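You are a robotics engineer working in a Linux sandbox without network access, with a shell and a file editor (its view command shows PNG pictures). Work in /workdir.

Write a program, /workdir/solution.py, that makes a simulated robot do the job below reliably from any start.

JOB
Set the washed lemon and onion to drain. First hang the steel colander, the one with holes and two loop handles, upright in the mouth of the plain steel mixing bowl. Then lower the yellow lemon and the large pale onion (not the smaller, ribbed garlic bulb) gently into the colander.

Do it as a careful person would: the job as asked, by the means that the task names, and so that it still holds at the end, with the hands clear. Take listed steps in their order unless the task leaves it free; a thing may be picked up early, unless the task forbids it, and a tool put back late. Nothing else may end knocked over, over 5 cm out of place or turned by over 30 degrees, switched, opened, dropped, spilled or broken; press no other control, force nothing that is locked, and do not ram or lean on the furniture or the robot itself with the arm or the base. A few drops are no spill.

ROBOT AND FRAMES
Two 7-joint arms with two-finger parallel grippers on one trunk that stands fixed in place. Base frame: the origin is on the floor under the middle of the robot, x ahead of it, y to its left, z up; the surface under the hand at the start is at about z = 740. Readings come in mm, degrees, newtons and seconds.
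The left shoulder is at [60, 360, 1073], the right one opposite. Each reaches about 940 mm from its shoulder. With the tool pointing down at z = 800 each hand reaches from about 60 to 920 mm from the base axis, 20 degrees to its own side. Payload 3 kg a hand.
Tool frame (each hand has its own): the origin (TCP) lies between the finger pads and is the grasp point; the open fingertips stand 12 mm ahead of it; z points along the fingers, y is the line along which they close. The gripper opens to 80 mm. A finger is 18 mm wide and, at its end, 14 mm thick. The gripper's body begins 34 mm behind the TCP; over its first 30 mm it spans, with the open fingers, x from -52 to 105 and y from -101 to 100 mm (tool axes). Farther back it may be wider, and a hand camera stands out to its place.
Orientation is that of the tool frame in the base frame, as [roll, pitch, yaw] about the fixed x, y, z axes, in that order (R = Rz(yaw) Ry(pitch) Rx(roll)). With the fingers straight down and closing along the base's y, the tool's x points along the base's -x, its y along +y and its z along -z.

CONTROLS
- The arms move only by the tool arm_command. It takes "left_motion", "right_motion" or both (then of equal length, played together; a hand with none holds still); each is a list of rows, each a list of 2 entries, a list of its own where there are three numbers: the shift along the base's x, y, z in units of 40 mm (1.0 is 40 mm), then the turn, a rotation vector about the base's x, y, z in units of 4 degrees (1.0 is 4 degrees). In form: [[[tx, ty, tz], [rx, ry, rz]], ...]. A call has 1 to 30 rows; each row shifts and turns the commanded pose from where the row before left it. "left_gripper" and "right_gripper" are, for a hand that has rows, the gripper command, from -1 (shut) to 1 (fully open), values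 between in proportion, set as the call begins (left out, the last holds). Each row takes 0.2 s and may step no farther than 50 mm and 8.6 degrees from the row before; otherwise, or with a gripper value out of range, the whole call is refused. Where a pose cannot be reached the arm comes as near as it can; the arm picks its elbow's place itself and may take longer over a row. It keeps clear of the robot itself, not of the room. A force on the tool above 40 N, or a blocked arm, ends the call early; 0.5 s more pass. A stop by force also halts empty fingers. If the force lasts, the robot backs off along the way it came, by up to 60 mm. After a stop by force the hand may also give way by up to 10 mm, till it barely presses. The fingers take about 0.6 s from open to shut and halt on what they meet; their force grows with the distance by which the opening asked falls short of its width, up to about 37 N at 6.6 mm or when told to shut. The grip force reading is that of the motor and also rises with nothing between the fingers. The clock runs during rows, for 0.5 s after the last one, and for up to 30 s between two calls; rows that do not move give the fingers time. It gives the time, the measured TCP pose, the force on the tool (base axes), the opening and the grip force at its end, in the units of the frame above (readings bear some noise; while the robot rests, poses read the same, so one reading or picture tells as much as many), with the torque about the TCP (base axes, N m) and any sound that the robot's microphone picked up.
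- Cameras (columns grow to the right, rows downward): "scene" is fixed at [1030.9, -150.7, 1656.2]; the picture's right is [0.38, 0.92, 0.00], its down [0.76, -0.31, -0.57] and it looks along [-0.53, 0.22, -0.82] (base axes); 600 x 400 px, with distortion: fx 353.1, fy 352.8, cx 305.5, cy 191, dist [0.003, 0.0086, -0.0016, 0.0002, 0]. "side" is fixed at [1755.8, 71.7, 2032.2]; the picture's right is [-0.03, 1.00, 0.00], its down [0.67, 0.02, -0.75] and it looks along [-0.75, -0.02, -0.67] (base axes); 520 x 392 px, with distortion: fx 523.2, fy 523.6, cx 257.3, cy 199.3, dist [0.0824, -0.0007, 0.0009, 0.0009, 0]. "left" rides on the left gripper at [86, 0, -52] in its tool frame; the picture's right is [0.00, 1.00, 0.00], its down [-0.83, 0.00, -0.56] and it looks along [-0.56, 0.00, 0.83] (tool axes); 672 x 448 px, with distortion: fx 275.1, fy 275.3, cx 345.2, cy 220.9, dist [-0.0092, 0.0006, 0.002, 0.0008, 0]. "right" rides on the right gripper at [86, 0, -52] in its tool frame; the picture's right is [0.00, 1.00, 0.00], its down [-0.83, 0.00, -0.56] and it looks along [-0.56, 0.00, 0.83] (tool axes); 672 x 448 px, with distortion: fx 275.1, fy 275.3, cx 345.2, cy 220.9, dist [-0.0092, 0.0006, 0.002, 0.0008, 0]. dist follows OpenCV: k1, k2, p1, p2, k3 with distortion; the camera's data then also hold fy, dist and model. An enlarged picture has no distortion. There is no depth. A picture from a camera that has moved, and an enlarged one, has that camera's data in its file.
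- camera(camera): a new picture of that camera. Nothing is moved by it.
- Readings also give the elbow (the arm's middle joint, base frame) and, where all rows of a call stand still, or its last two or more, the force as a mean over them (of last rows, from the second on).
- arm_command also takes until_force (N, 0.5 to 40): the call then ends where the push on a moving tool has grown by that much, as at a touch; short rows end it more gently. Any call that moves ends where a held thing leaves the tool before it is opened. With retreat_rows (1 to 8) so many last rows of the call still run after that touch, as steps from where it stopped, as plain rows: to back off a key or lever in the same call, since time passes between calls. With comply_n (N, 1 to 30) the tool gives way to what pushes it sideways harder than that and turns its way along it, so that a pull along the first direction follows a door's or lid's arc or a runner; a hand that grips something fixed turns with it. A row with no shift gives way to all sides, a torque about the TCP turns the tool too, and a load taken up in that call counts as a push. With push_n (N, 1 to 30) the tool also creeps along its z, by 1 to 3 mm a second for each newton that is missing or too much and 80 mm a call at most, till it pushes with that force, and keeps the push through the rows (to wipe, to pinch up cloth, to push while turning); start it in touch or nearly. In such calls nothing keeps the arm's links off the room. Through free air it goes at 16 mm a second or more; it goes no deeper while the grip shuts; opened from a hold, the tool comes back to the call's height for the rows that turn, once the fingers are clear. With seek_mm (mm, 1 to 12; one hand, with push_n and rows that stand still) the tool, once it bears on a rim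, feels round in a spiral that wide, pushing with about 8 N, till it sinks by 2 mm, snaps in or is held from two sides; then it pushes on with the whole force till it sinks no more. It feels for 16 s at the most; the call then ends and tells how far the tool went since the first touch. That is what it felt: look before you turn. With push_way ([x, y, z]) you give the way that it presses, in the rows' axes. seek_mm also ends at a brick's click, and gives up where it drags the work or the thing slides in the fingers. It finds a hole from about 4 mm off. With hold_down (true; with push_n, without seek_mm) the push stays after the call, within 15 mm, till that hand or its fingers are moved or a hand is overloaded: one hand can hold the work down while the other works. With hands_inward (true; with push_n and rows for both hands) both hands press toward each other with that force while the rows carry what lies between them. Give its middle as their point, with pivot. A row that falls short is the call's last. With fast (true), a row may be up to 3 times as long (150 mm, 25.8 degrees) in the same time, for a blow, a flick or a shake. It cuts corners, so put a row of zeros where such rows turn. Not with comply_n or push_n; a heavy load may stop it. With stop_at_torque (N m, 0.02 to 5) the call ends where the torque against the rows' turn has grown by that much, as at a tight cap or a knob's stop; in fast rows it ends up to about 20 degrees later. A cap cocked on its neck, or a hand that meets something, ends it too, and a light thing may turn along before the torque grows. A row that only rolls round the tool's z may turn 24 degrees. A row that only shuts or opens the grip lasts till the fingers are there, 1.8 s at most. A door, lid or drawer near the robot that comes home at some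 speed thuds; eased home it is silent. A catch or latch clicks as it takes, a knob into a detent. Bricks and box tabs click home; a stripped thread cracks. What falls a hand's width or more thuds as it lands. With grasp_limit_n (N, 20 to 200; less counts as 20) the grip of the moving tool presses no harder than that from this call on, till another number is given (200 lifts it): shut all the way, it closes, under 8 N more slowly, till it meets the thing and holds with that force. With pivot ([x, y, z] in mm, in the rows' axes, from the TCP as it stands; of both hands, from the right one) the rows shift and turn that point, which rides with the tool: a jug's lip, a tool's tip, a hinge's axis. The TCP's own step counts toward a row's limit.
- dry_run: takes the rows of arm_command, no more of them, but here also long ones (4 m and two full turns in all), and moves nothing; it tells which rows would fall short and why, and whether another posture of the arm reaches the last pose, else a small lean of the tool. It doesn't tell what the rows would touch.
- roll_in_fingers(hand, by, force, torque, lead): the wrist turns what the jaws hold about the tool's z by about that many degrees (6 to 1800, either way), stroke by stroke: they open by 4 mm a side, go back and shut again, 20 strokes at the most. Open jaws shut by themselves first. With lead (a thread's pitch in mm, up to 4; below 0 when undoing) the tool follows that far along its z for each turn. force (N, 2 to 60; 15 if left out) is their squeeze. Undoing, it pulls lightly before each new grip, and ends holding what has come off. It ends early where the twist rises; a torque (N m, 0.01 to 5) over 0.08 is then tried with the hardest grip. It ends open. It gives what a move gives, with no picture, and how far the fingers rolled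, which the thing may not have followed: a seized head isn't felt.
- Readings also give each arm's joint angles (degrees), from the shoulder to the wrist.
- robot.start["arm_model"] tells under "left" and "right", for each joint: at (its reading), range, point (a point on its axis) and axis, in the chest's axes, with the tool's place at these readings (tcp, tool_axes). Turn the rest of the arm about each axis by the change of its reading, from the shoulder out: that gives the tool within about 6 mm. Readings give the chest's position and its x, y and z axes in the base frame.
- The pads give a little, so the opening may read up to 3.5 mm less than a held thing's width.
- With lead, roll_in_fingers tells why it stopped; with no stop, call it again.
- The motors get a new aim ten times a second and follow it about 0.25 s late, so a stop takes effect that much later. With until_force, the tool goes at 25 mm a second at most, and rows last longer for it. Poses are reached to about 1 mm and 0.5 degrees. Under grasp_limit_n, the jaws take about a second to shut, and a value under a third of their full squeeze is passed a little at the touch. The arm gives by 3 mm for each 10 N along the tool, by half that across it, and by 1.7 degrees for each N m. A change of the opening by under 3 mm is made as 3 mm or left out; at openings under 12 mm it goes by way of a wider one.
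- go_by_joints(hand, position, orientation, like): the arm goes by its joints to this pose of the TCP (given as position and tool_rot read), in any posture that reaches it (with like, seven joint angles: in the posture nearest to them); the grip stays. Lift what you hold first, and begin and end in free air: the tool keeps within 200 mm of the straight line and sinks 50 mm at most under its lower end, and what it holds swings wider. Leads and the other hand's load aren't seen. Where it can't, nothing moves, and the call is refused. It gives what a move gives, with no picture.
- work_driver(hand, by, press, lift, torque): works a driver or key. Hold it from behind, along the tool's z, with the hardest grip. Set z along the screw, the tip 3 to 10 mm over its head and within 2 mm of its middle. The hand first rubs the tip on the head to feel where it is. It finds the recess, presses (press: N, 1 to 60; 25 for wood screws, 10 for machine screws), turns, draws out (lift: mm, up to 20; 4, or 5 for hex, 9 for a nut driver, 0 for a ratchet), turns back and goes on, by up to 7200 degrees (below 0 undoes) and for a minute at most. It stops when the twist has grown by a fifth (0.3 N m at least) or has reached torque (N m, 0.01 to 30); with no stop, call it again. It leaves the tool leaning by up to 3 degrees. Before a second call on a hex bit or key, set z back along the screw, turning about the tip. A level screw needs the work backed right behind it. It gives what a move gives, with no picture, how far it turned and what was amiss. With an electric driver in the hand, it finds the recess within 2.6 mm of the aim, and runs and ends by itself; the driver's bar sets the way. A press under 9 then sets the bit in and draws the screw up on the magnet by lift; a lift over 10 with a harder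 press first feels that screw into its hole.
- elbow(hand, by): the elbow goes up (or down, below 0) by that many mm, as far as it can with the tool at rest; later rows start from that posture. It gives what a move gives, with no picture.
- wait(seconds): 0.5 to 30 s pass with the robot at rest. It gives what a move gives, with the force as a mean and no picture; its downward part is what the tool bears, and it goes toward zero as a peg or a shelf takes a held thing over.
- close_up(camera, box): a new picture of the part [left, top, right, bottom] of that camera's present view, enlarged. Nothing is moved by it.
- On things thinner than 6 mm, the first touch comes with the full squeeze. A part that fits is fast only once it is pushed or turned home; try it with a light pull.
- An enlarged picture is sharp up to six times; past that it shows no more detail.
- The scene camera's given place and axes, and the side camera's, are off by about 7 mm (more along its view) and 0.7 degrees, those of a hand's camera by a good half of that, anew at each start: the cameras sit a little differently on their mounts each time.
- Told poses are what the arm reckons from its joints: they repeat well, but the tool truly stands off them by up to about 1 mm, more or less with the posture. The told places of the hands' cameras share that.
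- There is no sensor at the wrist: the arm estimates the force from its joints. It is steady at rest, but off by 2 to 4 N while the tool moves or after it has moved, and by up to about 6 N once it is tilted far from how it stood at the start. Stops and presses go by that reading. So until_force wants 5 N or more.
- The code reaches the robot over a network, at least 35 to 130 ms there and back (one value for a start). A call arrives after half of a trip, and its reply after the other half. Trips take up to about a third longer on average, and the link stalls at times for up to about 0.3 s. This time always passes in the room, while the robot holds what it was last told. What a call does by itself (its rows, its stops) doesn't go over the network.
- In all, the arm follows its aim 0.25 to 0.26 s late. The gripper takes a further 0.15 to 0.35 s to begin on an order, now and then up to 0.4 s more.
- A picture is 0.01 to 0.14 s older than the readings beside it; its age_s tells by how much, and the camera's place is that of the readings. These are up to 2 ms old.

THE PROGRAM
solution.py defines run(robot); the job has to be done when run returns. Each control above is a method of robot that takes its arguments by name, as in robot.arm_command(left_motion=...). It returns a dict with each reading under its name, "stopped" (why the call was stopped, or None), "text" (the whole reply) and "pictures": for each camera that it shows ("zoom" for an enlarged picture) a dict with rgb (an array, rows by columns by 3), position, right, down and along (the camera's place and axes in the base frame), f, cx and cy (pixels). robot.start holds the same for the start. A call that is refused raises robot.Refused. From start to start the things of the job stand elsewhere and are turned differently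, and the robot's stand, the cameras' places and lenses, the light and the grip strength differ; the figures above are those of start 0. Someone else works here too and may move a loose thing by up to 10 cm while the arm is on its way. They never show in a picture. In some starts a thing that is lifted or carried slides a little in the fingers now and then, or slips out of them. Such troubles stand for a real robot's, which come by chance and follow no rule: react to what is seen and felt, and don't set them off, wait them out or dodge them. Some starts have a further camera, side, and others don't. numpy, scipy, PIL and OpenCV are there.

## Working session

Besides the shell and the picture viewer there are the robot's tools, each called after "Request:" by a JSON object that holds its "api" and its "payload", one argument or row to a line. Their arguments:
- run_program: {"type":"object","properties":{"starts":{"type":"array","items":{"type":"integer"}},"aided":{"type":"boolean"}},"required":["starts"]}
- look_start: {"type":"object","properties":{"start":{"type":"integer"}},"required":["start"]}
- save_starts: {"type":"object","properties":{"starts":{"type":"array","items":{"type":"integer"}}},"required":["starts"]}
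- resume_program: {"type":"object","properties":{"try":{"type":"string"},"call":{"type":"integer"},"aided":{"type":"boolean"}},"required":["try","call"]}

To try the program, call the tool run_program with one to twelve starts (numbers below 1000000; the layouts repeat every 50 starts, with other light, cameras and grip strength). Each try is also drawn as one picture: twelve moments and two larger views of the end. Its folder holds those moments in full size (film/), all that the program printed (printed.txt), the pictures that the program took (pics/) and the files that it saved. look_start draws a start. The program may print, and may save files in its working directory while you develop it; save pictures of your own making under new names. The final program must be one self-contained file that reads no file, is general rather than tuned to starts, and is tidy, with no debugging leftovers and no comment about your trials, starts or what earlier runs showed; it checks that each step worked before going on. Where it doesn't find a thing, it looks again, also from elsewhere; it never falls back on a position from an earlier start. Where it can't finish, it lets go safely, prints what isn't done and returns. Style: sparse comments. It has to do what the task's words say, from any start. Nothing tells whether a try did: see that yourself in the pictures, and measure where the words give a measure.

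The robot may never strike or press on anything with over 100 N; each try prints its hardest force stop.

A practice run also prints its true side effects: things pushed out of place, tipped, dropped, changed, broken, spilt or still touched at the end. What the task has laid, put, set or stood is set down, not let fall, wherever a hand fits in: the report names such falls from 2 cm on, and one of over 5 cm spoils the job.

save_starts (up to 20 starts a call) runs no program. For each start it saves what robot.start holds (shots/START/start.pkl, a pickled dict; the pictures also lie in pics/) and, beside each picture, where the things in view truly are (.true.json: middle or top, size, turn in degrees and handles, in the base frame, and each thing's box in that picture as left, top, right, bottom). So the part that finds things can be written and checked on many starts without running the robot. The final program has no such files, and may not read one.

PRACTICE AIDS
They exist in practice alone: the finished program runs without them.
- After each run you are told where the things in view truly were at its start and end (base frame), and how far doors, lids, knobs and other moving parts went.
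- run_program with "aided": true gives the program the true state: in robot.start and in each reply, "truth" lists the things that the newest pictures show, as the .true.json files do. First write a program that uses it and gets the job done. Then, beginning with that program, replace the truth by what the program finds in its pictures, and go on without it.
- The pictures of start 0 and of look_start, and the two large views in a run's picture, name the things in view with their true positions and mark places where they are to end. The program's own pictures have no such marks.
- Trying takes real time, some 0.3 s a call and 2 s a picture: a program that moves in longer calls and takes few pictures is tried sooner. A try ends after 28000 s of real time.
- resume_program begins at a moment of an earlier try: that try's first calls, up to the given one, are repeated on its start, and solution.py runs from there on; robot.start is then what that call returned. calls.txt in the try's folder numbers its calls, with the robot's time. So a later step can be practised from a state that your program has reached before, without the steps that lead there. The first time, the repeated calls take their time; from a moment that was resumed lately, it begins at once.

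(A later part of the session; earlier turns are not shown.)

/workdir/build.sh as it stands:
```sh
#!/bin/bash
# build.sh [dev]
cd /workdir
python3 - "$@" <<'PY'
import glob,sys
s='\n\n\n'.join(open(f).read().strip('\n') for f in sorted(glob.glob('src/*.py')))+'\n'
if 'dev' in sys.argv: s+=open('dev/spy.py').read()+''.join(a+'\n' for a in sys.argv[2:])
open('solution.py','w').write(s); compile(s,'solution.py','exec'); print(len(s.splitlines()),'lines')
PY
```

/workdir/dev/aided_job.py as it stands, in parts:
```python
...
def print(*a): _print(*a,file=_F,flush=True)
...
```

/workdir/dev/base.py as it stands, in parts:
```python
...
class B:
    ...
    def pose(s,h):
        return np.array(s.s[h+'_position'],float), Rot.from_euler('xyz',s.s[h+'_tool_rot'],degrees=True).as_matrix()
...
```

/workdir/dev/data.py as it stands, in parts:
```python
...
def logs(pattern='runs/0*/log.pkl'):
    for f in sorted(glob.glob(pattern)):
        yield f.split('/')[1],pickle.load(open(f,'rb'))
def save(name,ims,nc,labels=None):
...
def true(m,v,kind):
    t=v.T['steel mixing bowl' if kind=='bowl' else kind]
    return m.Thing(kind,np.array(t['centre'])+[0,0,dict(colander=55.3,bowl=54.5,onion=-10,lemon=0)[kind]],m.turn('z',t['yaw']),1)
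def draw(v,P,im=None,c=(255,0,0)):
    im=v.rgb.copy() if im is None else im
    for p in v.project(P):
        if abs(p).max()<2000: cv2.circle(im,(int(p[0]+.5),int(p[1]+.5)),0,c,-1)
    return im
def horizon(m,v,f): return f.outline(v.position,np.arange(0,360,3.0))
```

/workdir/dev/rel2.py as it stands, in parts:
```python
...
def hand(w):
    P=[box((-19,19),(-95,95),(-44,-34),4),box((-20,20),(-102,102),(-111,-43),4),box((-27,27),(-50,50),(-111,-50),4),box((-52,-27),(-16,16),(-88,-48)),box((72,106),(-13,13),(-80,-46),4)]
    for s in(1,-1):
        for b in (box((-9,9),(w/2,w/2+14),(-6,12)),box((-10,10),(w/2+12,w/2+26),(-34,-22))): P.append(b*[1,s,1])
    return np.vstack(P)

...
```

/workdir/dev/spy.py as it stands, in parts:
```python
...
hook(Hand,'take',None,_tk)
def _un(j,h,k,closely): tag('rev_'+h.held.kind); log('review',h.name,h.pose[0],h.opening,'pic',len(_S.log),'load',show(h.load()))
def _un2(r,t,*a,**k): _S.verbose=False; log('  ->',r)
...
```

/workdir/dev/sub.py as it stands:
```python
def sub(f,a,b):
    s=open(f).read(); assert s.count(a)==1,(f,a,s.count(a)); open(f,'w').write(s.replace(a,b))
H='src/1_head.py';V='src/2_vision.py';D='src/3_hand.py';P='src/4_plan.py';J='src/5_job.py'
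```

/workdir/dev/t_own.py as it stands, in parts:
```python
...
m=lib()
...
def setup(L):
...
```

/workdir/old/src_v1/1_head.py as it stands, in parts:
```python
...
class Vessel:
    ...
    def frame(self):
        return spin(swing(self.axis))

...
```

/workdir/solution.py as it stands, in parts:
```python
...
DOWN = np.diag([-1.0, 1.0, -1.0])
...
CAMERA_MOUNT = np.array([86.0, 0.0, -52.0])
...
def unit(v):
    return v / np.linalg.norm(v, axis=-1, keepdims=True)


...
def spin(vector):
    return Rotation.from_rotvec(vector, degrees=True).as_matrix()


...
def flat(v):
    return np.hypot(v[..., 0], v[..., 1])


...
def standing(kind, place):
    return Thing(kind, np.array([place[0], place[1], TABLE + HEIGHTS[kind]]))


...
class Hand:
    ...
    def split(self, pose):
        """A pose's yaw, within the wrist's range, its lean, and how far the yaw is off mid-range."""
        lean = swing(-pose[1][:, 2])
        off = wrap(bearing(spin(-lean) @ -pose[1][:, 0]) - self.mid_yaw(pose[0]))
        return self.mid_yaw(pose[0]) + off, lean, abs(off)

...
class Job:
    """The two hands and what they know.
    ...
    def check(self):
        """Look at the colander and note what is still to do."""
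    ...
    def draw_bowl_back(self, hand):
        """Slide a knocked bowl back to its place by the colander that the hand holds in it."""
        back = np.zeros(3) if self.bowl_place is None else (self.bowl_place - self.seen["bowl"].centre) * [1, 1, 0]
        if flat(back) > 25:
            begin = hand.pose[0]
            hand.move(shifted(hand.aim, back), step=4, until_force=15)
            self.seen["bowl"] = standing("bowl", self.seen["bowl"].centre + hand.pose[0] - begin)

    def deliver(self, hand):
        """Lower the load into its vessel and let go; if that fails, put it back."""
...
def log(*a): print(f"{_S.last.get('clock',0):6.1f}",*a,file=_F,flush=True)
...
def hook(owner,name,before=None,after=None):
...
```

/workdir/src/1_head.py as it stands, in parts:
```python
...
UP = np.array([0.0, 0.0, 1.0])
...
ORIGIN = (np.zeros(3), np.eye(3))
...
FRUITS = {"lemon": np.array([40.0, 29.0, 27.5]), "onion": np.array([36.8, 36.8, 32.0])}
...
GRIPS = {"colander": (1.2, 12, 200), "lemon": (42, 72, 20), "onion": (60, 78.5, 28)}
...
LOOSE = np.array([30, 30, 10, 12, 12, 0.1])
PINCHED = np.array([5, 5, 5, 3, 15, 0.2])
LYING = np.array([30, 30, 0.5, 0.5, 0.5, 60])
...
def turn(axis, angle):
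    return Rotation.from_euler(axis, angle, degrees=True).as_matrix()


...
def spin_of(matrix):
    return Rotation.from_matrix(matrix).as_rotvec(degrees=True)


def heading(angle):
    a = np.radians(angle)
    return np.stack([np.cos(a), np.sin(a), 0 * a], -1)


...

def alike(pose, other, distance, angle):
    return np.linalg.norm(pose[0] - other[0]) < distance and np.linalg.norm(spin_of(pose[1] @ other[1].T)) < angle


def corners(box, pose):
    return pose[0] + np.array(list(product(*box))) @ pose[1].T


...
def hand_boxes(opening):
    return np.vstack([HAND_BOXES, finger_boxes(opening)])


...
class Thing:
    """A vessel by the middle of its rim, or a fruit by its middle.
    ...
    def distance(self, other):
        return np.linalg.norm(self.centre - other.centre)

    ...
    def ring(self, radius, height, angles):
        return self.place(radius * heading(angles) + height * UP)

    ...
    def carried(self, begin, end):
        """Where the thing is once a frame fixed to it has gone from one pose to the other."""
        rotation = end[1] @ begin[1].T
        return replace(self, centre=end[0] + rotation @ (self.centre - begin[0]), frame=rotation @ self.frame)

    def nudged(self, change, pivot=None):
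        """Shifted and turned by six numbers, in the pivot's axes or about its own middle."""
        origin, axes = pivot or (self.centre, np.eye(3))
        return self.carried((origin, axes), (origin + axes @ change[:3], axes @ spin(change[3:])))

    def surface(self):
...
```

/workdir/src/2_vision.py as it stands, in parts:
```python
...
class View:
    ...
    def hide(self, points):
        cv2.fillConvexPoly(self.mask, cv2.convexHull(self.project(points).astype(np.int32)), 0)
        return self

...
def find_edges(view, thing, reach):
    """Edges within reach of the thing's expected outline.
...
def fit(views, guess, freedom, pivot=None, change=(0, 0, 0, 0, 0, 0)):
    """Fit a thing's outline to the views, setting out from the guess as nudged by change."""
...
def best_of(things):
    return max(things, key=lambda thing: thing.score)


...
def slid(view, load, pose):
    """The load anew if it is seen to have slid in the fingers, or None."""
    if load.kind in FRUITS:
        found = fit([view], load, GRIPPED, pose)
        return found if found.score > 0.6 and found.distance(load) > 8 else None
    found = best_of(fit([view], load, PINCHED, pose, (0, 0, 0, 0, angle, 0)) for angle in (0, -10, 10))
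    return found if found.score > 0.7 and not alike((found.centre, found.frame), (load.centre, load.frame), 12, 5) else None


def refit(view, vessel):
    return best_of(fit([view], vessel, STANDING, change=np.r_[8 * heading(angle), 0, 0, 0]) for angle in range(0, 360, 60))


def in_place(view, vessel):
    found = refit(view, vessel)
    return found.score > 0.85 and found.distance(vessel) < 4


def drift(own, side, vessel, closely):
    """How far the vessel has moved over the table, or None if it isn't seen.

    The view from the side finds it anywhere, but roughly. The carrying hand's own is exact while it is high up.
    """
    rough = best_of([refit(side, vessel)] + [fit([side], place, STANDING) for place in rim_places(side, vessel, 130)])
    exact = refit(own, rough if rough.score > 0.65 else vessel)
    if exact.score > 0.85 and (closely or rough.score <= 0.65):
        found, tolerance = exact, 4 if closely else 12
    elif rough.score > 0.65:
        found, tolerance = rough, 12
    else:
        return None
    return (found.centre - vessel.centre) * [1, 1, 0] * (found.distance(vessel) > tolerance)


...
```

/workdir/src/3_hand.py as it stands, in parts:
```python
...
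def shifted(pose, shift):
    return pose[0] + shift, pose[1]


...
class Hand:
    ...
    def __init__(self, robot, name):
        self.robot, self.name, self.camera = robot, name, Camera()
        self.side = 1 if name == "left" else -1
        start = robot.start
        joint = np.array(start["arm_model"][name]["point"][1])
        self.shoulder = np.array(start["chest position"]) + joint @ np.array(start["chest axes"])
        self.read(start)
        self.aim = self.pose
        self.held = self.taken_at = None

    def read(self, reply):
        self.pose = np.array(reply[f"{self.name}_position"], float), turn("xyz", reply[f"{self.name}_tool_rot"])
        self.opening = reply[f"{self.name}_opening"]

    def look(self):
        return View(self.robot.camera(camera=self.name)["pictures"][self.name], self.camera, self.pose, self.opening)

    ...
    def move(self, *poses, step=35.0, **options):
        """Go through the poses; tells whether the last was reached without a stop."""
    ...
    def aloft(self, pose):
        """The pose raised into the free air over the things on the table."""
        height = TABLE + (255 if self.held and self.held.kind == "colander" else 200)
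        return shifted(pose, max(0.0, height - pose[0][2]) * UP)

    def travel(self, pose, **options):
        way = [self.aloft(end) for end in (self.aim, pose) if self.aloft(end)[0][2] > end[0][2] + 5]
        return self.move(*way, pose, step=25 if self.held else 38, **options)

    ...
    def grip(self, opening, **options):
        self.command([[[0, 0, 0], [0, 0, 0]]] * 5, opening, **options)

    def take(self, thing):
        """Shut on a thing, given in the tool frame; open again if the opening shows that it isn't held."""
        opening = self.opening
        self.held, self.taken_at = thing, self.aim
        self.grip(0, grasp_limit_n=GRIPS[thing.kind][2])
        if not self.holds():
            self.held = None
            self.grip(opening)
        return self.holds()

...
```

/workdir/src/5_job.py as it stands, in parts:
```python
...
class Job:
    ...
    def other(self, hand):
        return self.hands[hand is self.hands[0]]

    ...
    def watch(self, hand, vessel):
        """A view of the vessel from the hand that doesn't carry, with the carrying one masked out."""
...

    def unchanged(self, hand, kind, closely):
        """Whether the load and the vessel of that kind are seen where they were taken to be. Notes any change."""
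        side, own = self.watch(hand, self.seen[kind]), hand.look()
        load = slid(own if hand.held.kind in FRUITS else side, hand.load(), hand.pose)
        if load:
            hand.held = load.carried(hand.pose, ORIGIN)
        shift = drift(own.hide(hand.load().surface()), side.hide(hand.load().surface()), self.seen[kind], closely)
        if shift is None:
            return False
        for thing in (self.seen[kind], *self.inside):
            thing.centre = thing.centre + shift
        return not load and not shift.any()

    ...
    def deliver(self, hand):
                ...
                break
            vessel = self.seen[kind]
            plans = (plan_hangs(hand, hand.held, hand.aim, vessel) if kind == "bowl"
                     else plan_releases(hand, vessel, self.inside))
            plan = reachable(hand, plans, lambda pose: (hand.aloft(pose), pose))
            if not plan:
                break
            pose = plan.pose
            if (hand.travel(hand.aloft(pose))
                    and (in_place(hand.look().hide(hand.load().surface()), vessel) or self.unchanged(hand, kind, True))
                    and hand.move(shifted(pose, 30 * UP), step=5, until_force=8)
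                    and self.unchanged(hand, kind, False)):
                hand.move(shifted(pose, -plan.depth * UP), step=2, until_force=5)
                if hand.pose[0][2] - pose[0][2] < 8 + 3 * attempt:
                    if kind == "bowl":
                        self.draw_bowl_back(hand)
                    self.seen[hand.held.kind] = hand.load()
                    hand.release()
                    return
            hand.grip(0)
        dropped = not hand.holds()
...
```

View /workdir/runs/020_start13/film.png

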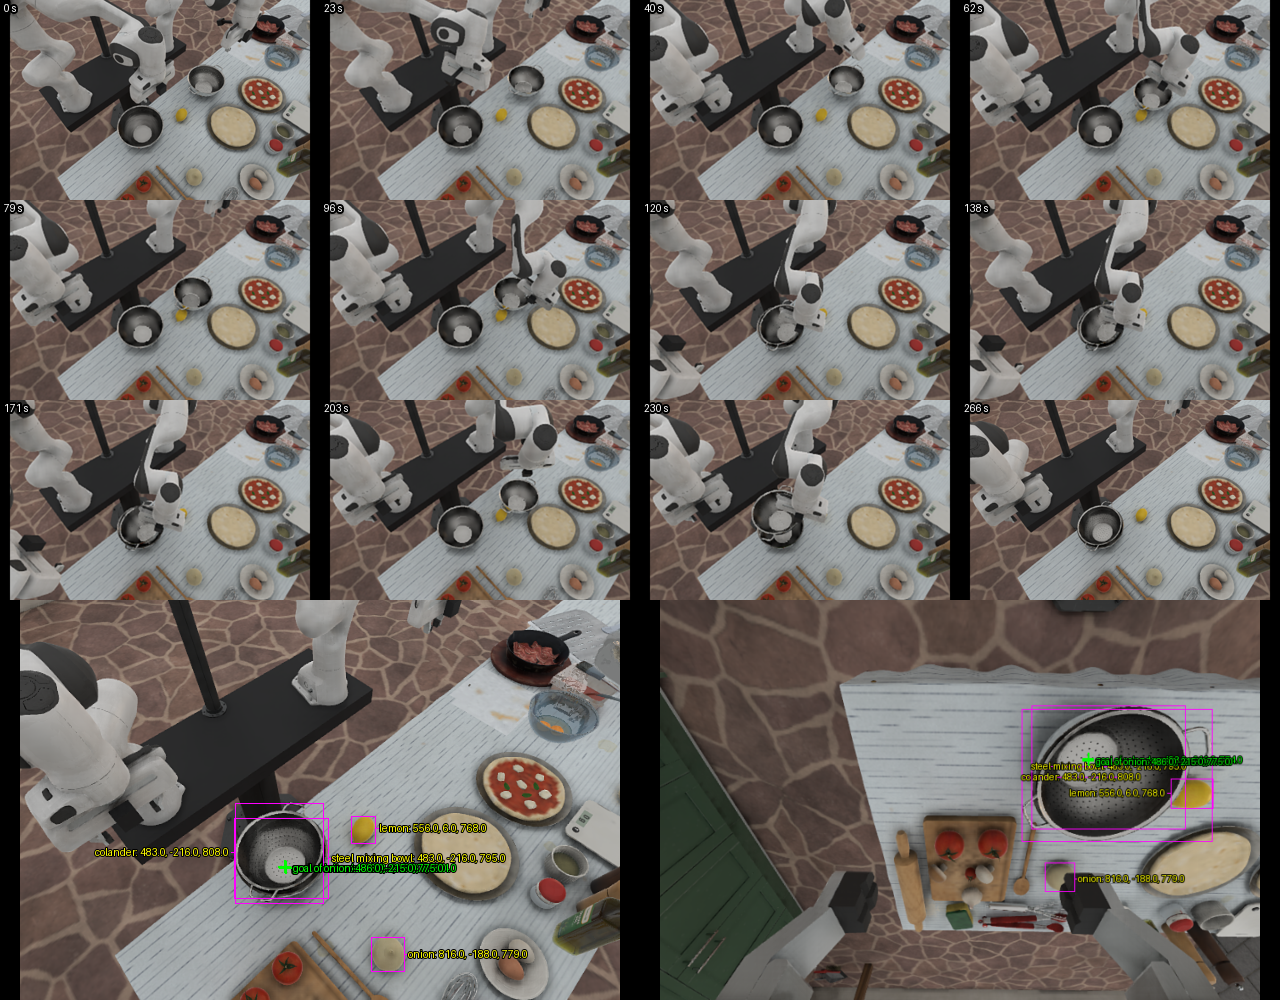

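```bash
cd /workdir && cat > dev/t_inplace.py <<'E'
import sys; sys.path.insert(0,'dev')
from t_own import *
ims=[];lab=[]
for name,L in logs(sys.argv[1]):
    C,A=setup(L)
    for i,v in enumerate(A):
        if v is None or v.tag not in('carry_colander',) or not 1<v.read[v.cam+'_opening']<20 or v.pose[0][2]<960: continue
        load=true(m,v,'colander'); b=true(m,v,'bowl'); v.hide(load.surface())
        f=m.refit(v,b); e=m.find_edges(v,f,5)
        print(name,v.cam,f"s{f.score:.2f} share{e[3]:.2f}",f.centre-b.centre)
        im=v.rgb*(0.5+0.5*v.mask[...,None]); ims.append(draw(v,horizon(m,v,f),im)); lab.append(name); break
save('a',ims[:9],3,lab)
E
python3 dev/t_inplace.py 'runs/020*/log.pkl'
```

```text
020_start1 left s0.72 share0.27 [ 1.8  6.2 -0. ]
020_start13 left s0.96 share0.19 [0.6 5.3 0. ]
020_start15 left s0.69 share0.33 [-2.8  4.1 -0. ]
020_start19 left s1.00 share0.34 [-0.9  0.1  0. ]
020_start2 right s0.94 share0.29 [-0.5 -1.   0. ]
020_start22 left s0.68 share0.37 [-3.1  4.1 -0.1]
020_start25 left s0.71 share0.29 [-3.8  4.5 -0. ]
020_start4 left s0.71 share0.28 [-0.4  5.8 -0. ]
020_start6 left s0.71 share0.29 [ 0.6  5.7 -0. ]
020_start8 right s0.70 share0.28 [-6.  1. -0.]
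```

View /workdir/view/a.png

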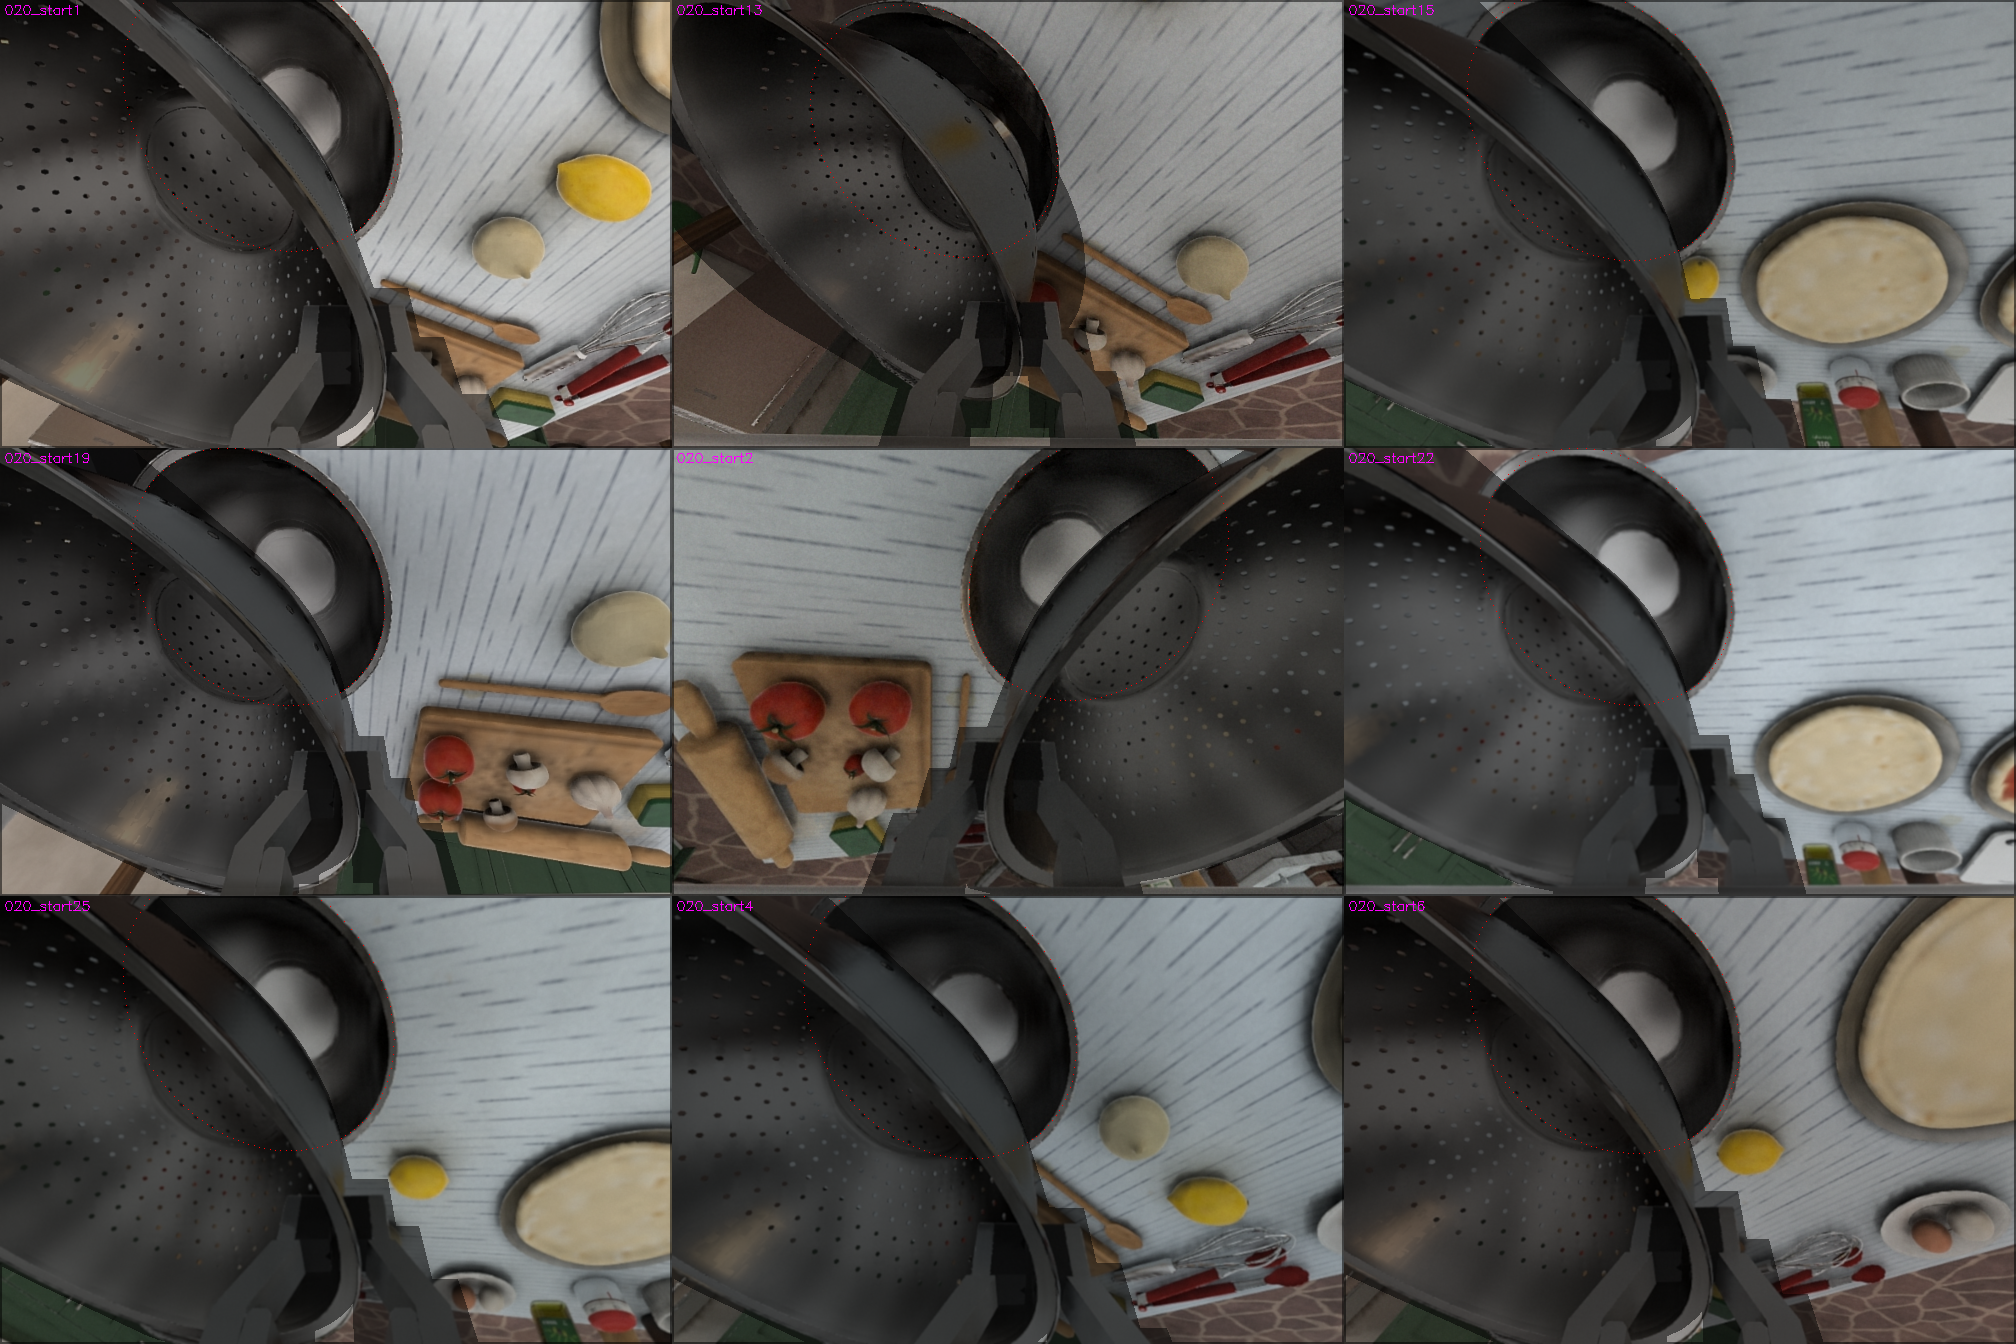

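```bash
cd /workdir && cat > dev/t_slid.py <<'E'
import sys; sys.path.insert(0,'dev')
from t_own import *
rng=np.random.default_rng(0)
def nominal(pose):
    loads=[]
    for s in (1,-1):
        R=m.turn('y',m.WALL_SLOPE)@m.turn('z',90*s)@m.DOWN
        c=m.Thing('colander',np.zeros(3)); loads.append(c.carried((c.ring(98.,-11.5,0.),R),pose))
    return min(loads,key=lambda l:l.tilt)
for name,L in logs(sys.argv[1]):
    C,A=setup(L)
    for i,v in enumerate(A):
        if v is None or v.tag!='rev_colander' or v.read[v.cam+'_opening']<79: continue
        own=A[i+1]; op=own.read[own.cam+'_opening']
        if own.tag!='rev_colander' or op<1: continue
        for box in np.vstack([m.hand_boxes(op),[m.WRIST_BOX]]): v.hide(m.corners(box,own.pose))
        load=nominal(own.pose); t=time.time(); r=m.slid(v,load,own.pose); t=time.time()-t
        out=f"{name} z{own.pose[0][2]:.0f} op{op} T{own.T['colander'].get('tilt')} -> "+(f"tilt{r.tilt:.1f} s{r.score:.2f} {r.centre-load.centre}" if r else 'None')+f" {t:.1f}s |"
        if op<4:
          for ch in ([0,0,0,8,0,0],[0,0,0,-8,0,0],[0,0,0,17,0,0],[0,0,0,-17,0,0],[0,0,0,0,12,0],[0,0,0,0,-20,0],[0,0,3,26,5,0],[0,0,3,-26,5,0]):
            g0=load.nudged(np.array(ch,float),own.pose); g=m.slid(v,g0,own.pose)
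            out+=f" {g.distance(load):.0f}/{np.linalg.norm(m.spin_of(g.frame@load.frame.T)):.0f}" if g else ' None'
        print(out)
E
python3 - <<'E'
import sys; sys.path.insert(0,'dev')
from sub import *
sub(H,"PINCHED = np.array([5, 5, 5, 3, 15, 0.2])","PINCHED = np.array([5, 2, 5, 20, 15, 0.2])")
sub(V,'''    found = best_of(fit([view], load, PINCHED, pose, (0, 0, 0, 0, angle, 0)) for angle in (0, -10, 10))
''','''    found = fit([view], load, PINCHED, pose)
    if found.score < 0.85:
        found = best_of([found] + [fit([view], load, PINCHED, pose, (0, 0, 0, sag, roll, 0))
                                   for sag, roll in product(range(-27, 28, 9), (-12, 0, 12))])
''')
E
python3 dev/t_slid.py 'runs/020*/log.pkl'; python3 dev/t_slid.py 'runs/014*/log.pkl'
```

```text
020_start1 z997 op2.8 T3 -> None 0.5s | 2/1 2/0 2/0 2/0 2/0 2/1 2/1 2/1
020_start1 z898 op2.8 T3 -> None 0.0s | 1/1 1/1 1/1 1/1 1/1 1/1 3/0 2/1
020_start13 z996 op5.3 T18 -> tilt18.6 s0.86 [  2.2  -1.8 -33.5] 0.5s |
020_start13 z995 op5.3 T18 -> tilt18.6 s0.96 [  2.3  -2.2 -33.7] 0.5s |
020_start13 z995 op5.3 T18 -> tilt19.2 s0.92 [  2.6  -1.9 -33.8] 0.5s |
020_start13 z995 op5.3 T18 -> tilt18.7 s0.92 [  2.4  -2.  -33.7] 0.5s |
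020_start13 z995 op5.3 T18 -> tilt19.1 s0.95 [  2.4  -1.8 -34. ] 0.5s |
020_start13 z899 op5.3 T16 -> tilt17.6 s0.82 [  2.3  -2.2 -30. ] 0.5s |
020_start13 z994 op5.3 T18 -> tilt19.5 s0.96 [  3.4  -2.1 -33.1] 0.5s |
020_start13 z997 op2.6 T3 -> None 0.5s | 2/0 2/0 3/0 2/0 2/0 3/0 3/0 3/0
020_start13 z896 op2.6 T2 -> None 0.0s | 3/1 3/1 3/1 3/1 3/1 3/1 4/0 3/0
020_start2 z898 op3.9 T3 -> None 0.0s | 2/3 2/3 2/3 2/3 2/3 2/3 2/2 3/2
020_start6 z996 op2.6 T3 -> None 0.0s | 2/0 2/0 2/0 2/0 2/0 2/0 3/0 1/0
020_start6 z895 op2.6 T3 -> None 0.5s | 2/0 2/0 2/0 2/0 2/0 2/0 3/0 1/1
014_start16 z996 op3.5 T4 -> None 0.5s | 4/3 4/3 4/3 4/3 4/3 4/3 4/3 6/2
014_start16 z913 op3.0 T4 -> None 0.0s | 3/3 2/3 3/3 1/3 3/3 3/3 3/3 6/2
014_start17 z995 op2.8 T3 -> None 0.5s | 2/1 2/1 2/1 2/1 2/1 2/0 3/1 3/1
014_start17 z912 op2.8 T3 -> None 0.0s | 1/1 1/1 1/1 1/1 1/1 1/1 2/0 2/0
014_start18 z996 op2.8 T3 -> None 0.5s | None None None None None 18/55 None None
014_start18 z912 op2.8 T3 -> None 0.0s | 1/0 1/0 1/0 1/1 1/1 2/0 2/1 0/1
014_start19 z995 op2.6 T3 -> None 0.5s | 2/1 2/1 2/0 2/1 2/1 2/0 3/1 4/1
014_start19 z912 op2.6 T3 -> None 0.0s | 2/1 2/1 1/0 2/1 2/1 1/0 2/1 3/1
014_start20 z996 op2.6 T3 -> None 0.5s | 3/0 2/0 3/0 2/1 3/0 3/0 3/1 2/1
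014_start20 z912 op2.6 T3 -> None 0.0s | 2/0 2/0 2/0 2/1 2/0 2/0 3/0 3/1
014_start21 z995 op2.7 T3 -> None 0.5s | 4/0 4/0 4/0 4/0 4/0 4/0 5/1 5/0
014_start21 z911 op2.7 T3 -> None 0.0s | 3/1 3/1 3/1 3/1 3/1 3/1 4/0 4/0
014_start22 z996 op2.7 T3 -> None 0.5s | 5/2 5/2 5/2 4/3 5/2 5/2 None 6/2
014_start22 z911 op2.7 T3 -> None 0.0s | 5/2 5/2 5/2 5/2 5/2 5/2 5/2 6/2
014_start23 z995 op2.8 T3 -> None 0.5s | 2/0 2/0 2/1 2/0 2/1 2/0 3/1 3/1
014_start23 z912 op2.8 T3 -> None 0.0s | 1/0 1/0 1/0 1/0 1/0 1/0 2/0 2/0
014_start24 z996 op2.7 T3 -> None 0.5s | 2/0 2/0 2/0 2/0 2/0 2/0 3/1 2/1
014_start24 z913 op2.7 T2 -> None 0.0s | 1/0 1/0 1/0 1/0 1/0 2/0 3/0 2/1
014_start25 z996 op2.7 T3 -> None 0.5s | 5/2 5/2 5/2 5/2 5/2 5/2 5/2 5/2
014_start25 z913 op2.7 T3 -> None 0.0s | 5/2 5/2 5/2 5/2 5/2 5/2 5/1 6/2
014_start26 z997 op2.6 T3 -> None 0.5s | 4/2 4/2 3/2 4/2 4/2 4/2 4/2 4/2
014_start26 z913 op2.6 T3 -> None 0.5s | 5/3 5/3 5/2 5/3 4/3 4/3 4/3 5/2
```

```bash
cd /workdir && python3 - <<'E'
import sys; sys.path.insert(0,'dev')
from sub import *
sub(H,'''def alike(pose, other, distance, angle):
    return np.linalg.norm(pose[0] - other[0]) < distance and np.linalg.norm(spin_of(pose[1] @ other[1].T)) < angle
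''','''def angle_between(rotation, other):
    return np.linalg.norm(spin_of(rotation @ other.T))


def alike(pose, other, distance, angle):
    return np.linalg.norm(pose[0] - other[0]) < distance and angle_between(pose[1], other[1]) < angle
''')
sub(V,'''    return found if found.score > 0.7 and not alike((found.centre, found.frame), (load.centre, load.frame), 12, 5) else None
''','''    return found if found.score > 0.7 and 5 < angle_between(found.frame, load.frame) < 40 else None
''')
sub(V,'''    return found.score > 0.85 and found.distance(vessel) < 4
''','''    return found.score > 0.6 and found.distance(vessel) < (8 if vessel.kind == "bowl" else 4)
''')
sub(D,'''        self.held = self.taken_at = None
''','''        self.held = self.taken_at = self.taken_width = None
''')
sub(D,'''        self.grip(0, grasp_limit_n=GRIPS[thing.kind][2])
''','''        self.grip(0, grasp_limit_n=GRIPS[thing.kind][2])
        self.taken_width = self.opening
''')
sub(J,'''    def unchanged(self, hand, kind, closely):
        """Whether the load and the vessel of that kind are seen where they were taken to be. Notes any change."""
        side, own = self.watch(hand, self.seen[kind]), hand.look()
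        load = slid(own if hand.held.kind in FRUITS else side, hand.load(), hand.pose)
        if load:
            hand.held = load.carried(hand.pose, ORIGIN)
        shift = drift(own.hide(hand.load().surface()), side.hide(hand.load().surface()), self.seen[kind], closely)
''','''    def unchanged(self, hand, kind, high):
        """Whether the load and the vessel of that kind are seen where they were taken to be. Notes any change."""
        steady = abs(hand.opening - hand.taken_width) < 0.7
        if high and steady and in_place(hand.look().hide(hand.load().surface()), self.seen[kind]):
            return True
        side, own = self.watch(hand, self.seen[kind]), hand.look()
        load = slid(own if hand.held.kind in FRUITS else side, hand.load(), hand.pose)
        if load:
            hand.held = load.carried(hand.pose, ORIGIN)
        shift = drift(own.hide(hand.load().surface()), side.hide(hand.load().surface()), self.seen[kind], high)
''')
sub(J,'''            if (hand.travel(hand.aloft(pose))
                    and (in_place(hand.look().hide(hand.load().surface()), vessel) or self.unchanged(hand, kind, True))
                    and hand.move(shifted(pose, 30 * UP), step=5, until_force=8)
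                    and self.unchanged(hand, kind, False)):
''','''            if (hand.travel(hand.aloft(pose)) and self.unchanged(hand, kind, high=True)
                    and hand.move(shifted(pose, 30 * UP), step=5, until_force=8)
                    and self.unchanged(hand, kind, high=False)):
''')
sub(V,"def drift(own, side, vessel, closely):","def drift(own, side, vessel, high):")
sub(V,'''    if exact.score > 0.85 and (closely or rough.score <= 0.65):
        found, tolerance = exact, 4 if closely else 12
''','''    if exact.score > 0.85 and (high or rough.score <= 0.65):
        found, tolerance = exact, 4 if high else 12
''')
sub('dev/spy.py',"def _un(j,h,k,closely):","def _un(j,h,k,high):")
E
cat > dev/t_inplace2.py <<'E'
import sys; sys.path.insert(0,'dev')
from t_own import *
rng=np.random.default_rng(0)
for name,L in logs(sys.argv[1]):
    C,A=setup(L)
    for i,v in enumerate(A):
        if v is None or v.tag not in('carry_colander','rev_colander') or not 1<v.read[v.cam+'_opening']<4 or v.pose[0][2]<960: continue
        load=true(m,v,'colander'); b=true(m,v,'bowl'); v.hide(load.surface())
        print(name,m.in_place(v,b),[(d,sum(m.in_place(v,m.replace(b,centre=b.centre+d*m.heading(a))) for a in range(0,360,30))) for d in (12,20,30,50,80,100)]); break
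E
python3 dev/t_inplace2.py 'runs/0[12][04]*/log.pkl'; grep -n "" runs/020_start13/calls.txt | sed -n 62,74p
```

```text
014_start13 True [(12, np.int64(2)), (20, np.int64(0)), (30, np.int64(0)), (50, np.int64(0)), (80, np.int64(0)), (100, np.int64(0))]
014_start16 True [(12, np.int64(3)), (20, np.int64(0)), (30, np.int64(0)), (50, np.int64(0)), (80, np.int64(0)), (100, np.int64(0))]
014_start17 True [(12, np.int64(4)), (20, np.int64(0)), (30, np.int64(0)), (50, np.int64(0)), (80, np.int64(0)), (100, np.int64(0))]
014_start18 True [(12, np.int64(0)), (20, np.int64(0)), (30, np.int64(0)), (50, np.int64(0)), (80, np.int64(0)), (100, np.int64(0))]
014_start19 True [(12, np.int64(2)), (20, np.int64(0)), (30, np.int64(0)), (50, np.int64(0)), (80, np.int64(0)), (100, np.int64(0))]
014_start20 True [(12, np.int64(0)), (20, np.int64(0)), (30, np.int64(0)), (50, np.int64(0)), (80, np.int64(0)), (100, np.int64(0))]
014_start21 True [(12, np.int64(2)), (20, np.int64(0)), (30, np.int64(0)), (50, np.int64(0)), (80, np.int64(0)), (100, np.int64(0))]
014_start22 True [(12, np.int64(3)), (20, np.int64(0)), (30, np.int64(0)), (50, np.int64(0)), (80, np.int64(0)), (100, np.int64(0))]
014_start23 True [(12, np.int64(3)), (20, np.int64(0)), (30, np.int64(0)), (50, np.int64(0)), (80, np.int64(0)), (100, np.int64(0))]
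014_start24 True [(12, np.int64(0)), (20, np.int64(0)), (30, np.int64(0)), (50, np.int64(0)), (80, np.int64(0)), (100, np.int64(0))]
014_start25 True [(12, np.int64(3)), (20, np.int64(0)), (30, np.int64(0)), (50, np.int64(0)), (80, np.int64(0)), (100, np.int64(0))]
014_start26 True [(12, np.int64(2)), (20, np.int64(0)), (30, np.int64(0)), (50, np.int64(0)), (80, np.int64(0)), (100, np.int64(0))]
020_start1 True [(12, np.int64(4)), (20, np.int64(0)), (30, np.int64(0)), (50, np.int64(0)), (80, np.int64(0)), (100, np.int64(0))]
020_start13 True [(12, np.int64(2)), (20, np.int64(0)), (30, np.int64(0)), (50, np.int64(0)), (80, np.int64(0)), (100, np.int64(0))]
020_start15 True [(12, np.int64(2)), (20, np.int64(0)), (30, np.int64(0)), (50, np.int64(0)), (80, np.int64(0)), (100, np.int64(0))]
020_start19 True [(12, np.int64(2)), (20, np.int64(0)), (30, np.int64(0)), (50, np.int64(0)), (80, np.int64(0)), (100, np.int64(0))]
020_start2 True [(12, np.int64(0)), (20, np.int64(0)), (30, np.int64(0)), (50, np.int64(0)), (80, np.int64(0)), (100, np.int64(0))]
020_start22 True [(12, np.int64(2)), (20, np.int64(0)), (30, np.int64(0)), (50, np.int64(0)), (80, np.int64(0)), (100, np.int64(0))]
020_start25 True [(12, np.int64(2)), (20, np.int64(0)), (30, np.int64(0)), (50, np.int64(0)), (80, np.int64(0)), (100, np.int64(0))]
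020_start4 True [(12, np.int64(4)), (20, np.int64(0)), (30, np.int64(0)), (50, np.int64(0)), (80, np.int64(0)), (100, np.int64(0))]
020_start6 True [(12, np.int64(2)), (20, np.int64(0)), (30, np.int64(0)), (50, np.int64(0)), (80, np.int64(0)), (100, np.int64(0))]
020_start8 True [(12, np.int64(3)), (20, np.int64(0)), (30, np.int64(0)), (50, np.int64(0)), (80, np.int64(0)), (100, np.int64(0))]
62:62 95.8 s arm_command
63:63 95.8 s camera
64:64 98.2 s arm_command
65:65 98.3 s camera
66:66 100.5 s arm_command
67:67 103.4 s arm_command
68:68 103.5 s dry_run
69:69 108.2 s arm_command
70:70 108.3 s camera
71:71 108.5 s dry_run
72:72 112.8 s arm_command
73:73 112.9 s camera
74:74 113.0 s camera
```

```bash
cd /workdir && grep -E "calib|-> bowl" runs/020_start13/dev.txt | head -3 && ./build.sh dev && cat >> solution.py <<'E'
def _work(j):
    L,R=j.hands
    import re
    for h,(tw,mo) in zip((R,L),CAL): h.camera.twist=spin(np.array(tw)); h.camera.mount=CAMERA_MOUNT+mo; h.camera.calibrated=True
    R.look().hues
    L.camera.white=R.camera.white
    j.seen['bowl']=standing('bowl',(480.8,-214.9))
    L.held=Thing('colander',np.zeros(3)).carried((np.array([98.,0,-11.5]),turn('y',12)@turn('z',-90)@DOWN),ORIGIN); L.taken_width=2.6; L.taken_at=L.aim
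    log(L.held.centre)
    j.bowl_place=np.array([480.8+70,-214.9-40,849.5])
    j.deliver(L); j.check()
Job.work=_work
E
python3 - <<'E'
import re
t=open('/workdir/runs/020_start13/dev.txt').read()
c=[[list(map(float,x.split())) for x in m] for m in re.findall(r'calib True \[(.*?)\] \[(.*?)\]',t)]
open('/workdir/solution.py','a').write(f'CAL={c}\n'); print(c)
E
```

```text
  23.3   calib True [-0.1 -0.2  0.4] [ 2.5 -0.9 -3. ]
  23.3   -> bowl [ 480.6 -215.1  849.8] s1.00 tilt0.0 yaw-0 | err [-0.4 -0.1  0.3] yaw77 T0 0.5s
  40.2   calib True [0.5 0.4 0.2] [ 7.3  2.7 -6.8]
1198 lines
[[[-0.1, -0.2, 0.4], [2.5, -0.9, -3.0]], [[0.5, 0.4, 0.2], [7.3, 2.7, -6.8]]]
```

Request:
{"api": "resume_program", "payload": {
  "try": "020_start13",
  "call": 69,
  "aided": true
}}

```text
start 13: the program ran to its end; ended at 154 s after 30 calls; force stops 0; side effects: none; picture: runs/021_start13/film.png
truly, at the start (base frame, mm): colander middle [520.0, 250.0, 796.0], turned 90.0 degrees; mixing bowl top [481.0, -215.0, 744.0], turned -77.0 degrees; lemon middle [556.0, 6.0, 768.0], turned 103.0 degrees; onion middle [816.0, -188.0, 779.0], turned 50.0 degrees; steel mixing bowl middle [481.0, -215.0, 795.0], turned -77.0 degrees; tomato middle [682.0, -374.0, 788.0]; piece of mozzarella middle [770.0, 409.0, 754.0], turned 71.0 degrees; piece of mozzarella middle [723.0, 459.0, 754.0], turned 114.0 degrees; basil leaf middle [754.0, 441.0, 752.0], turned 140.0 degrees; plain pizza base middle [790.0, 170.0, 750.0], turned 80.0 degrees; pizza pan middle [790.0, 170.0, 747.0], turned 0.0 degrees
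truly, at the end (base frame, mm): colander middle [506.0, -224.0, 808.0], turned 107.0 degrees; mixing bowl top [506.0, -224.0, 744.0], turned -86.0 degrees; lemon middle [556.0, 6.0, 768.0], turned 103.0 degrees; onion middle [816.0, -188.0, 779.0], turned 50.0 degrees; steel mixing bowl middle [506.0, -224.0, 795.0], turned -86.0 degrees
truly, parts that move: dial turns from 0 (shut) to 355 (open) degrees: 0 at the start, 0 to 0 on the way, 0 at the end
The colander hangs in the bowl, with the lemon and the onion in it.
```

```bash
cd /workdir && cut -c1-220 runs/021_start13/dev.txt
```

```text
 108.2 [  0.  -98.2   9.1]
 109.1 review left [ 566.2 -165.8  995.6] 5.3 pic 1 load colander [ 481. -215. 1003.] s0.00 tilt2.4 yaw30 | err [-15.  -10.   32.7] yaw-90 T18
 113.7   SLID colander [ 483.6 -216.9  969.4] s0.92 tilt18.9 yaw30 | err [-12.4 -11.9  -0.9] yaw90 T18
 113.7   -> False
 118.1 review left [ 565.8 -161.5  996. ] 5.3 pic 3 load colander [ 480.6 -215.   998. ] s0.92 tilt2.6 yaw30 | err [ 0.6 -3.   1.7] yaw-90 T2
 118.1   -> True
 123.3 review left [ 566.6 -161.6  899.7] 5.3 pic 5 load colander [ 481.4 -215.1  901.5] s0.92 tilt2.7 yaw30 | err [ 0.4 -3.1  2.2] yaw-90 T2
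 123.3   -> True
 131.9   move failed left [ 616.  -188.9  870.2] goal [ 636.1 -201.5  869.3] 0.6
 131.9 DRAWN [ 550.8 -254.9  849.5] [ 531.2 -241.9  849.5] [ 616.  -188.9  870.2]
 131.9 release left [ 616.  -188.9  870.2] 5.3 [ 530.4 -241.8  873.2] call 18
 131.9   truth col[525.0, -235.0, 819.0]t3 bow[515.0, -231.0, 801.0]t10 lem[556.0, 6.0, 768.0]t0 oni[816.0, -188.0, 779.0]t0
 137.2   move failed left [ 621.7 -183.1  887.9] goal [ 627.2 -181.6  897.1] 0.9
 137.2 examine colander [ 530.4 -241.8  873.2] pic 8
 150.8   holes True 0.0383
 150.8   -> colander [ 508.6 -224.1  862.9] s1.00 tilt3.2 yaw106 | err [ 2.6 -0.1 -0.4] yaw-1 T3 0.9s
 150.8 check ['lemon', 'onion'] col[506.0, -224.0, 808.0]t3 bow[506.0, -224.0, 795.0]t0 lem[556.0, 6.0, 768.0]t0 oni[816.0, -188.0, 779.0]t0
 153.8 END 30 calls 10 pics col[506.0, -224.0, 808.0]t3 bow[506.0, -224.0, 795.0]t0 lem[556.0, 6.0, 768.0]t0 oni[816.0, -188.0, 779.0]t0
```

View /workdir/runs/021_start13/film.png

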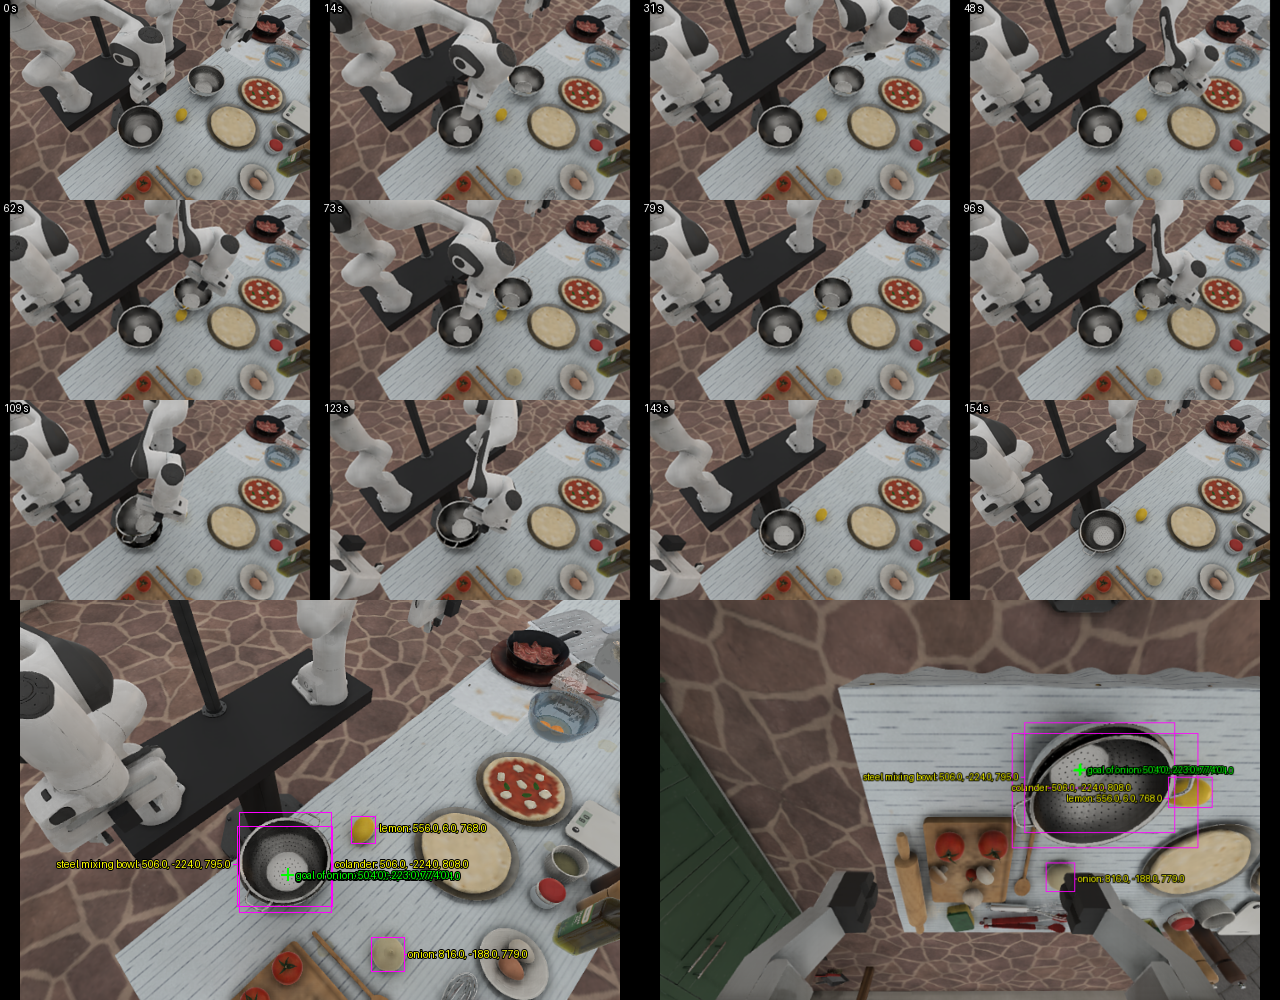

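```bash
cd /workdir && python3 - <<'E'
import sys; sys.path.insert(0,'dev')
from sub import *
sub(J,'''        if flat(back) > 25:
            begin = hand.pose[0]
            hand.move(shifted(hand.aim, back), step=4, until_force=15)
''','''        if flat(back) > 35:
            begin = hand.pose[0]
            # The bowl leans and lags behind, so the hand goes a little too far and eases back.
            hand.move(shifted(hand.aim, back + 20 * unit(back)), step=4, until_force=15)
            hand.move(shifted(hand.pose, -20 * unit(back)), step=3, until_force=15)
''')
E
./build.sh dev "ONLY_HANG=True" && cat >> solution.py <<'E'
def _pre(j,h):
    j.bowl_place=j.seen['bowl'].centre+85*heading(np.random.default_rng().uniform(-110,110))
hook(Job,'deliver',_pre)
E
```

```text
1201 lines
```

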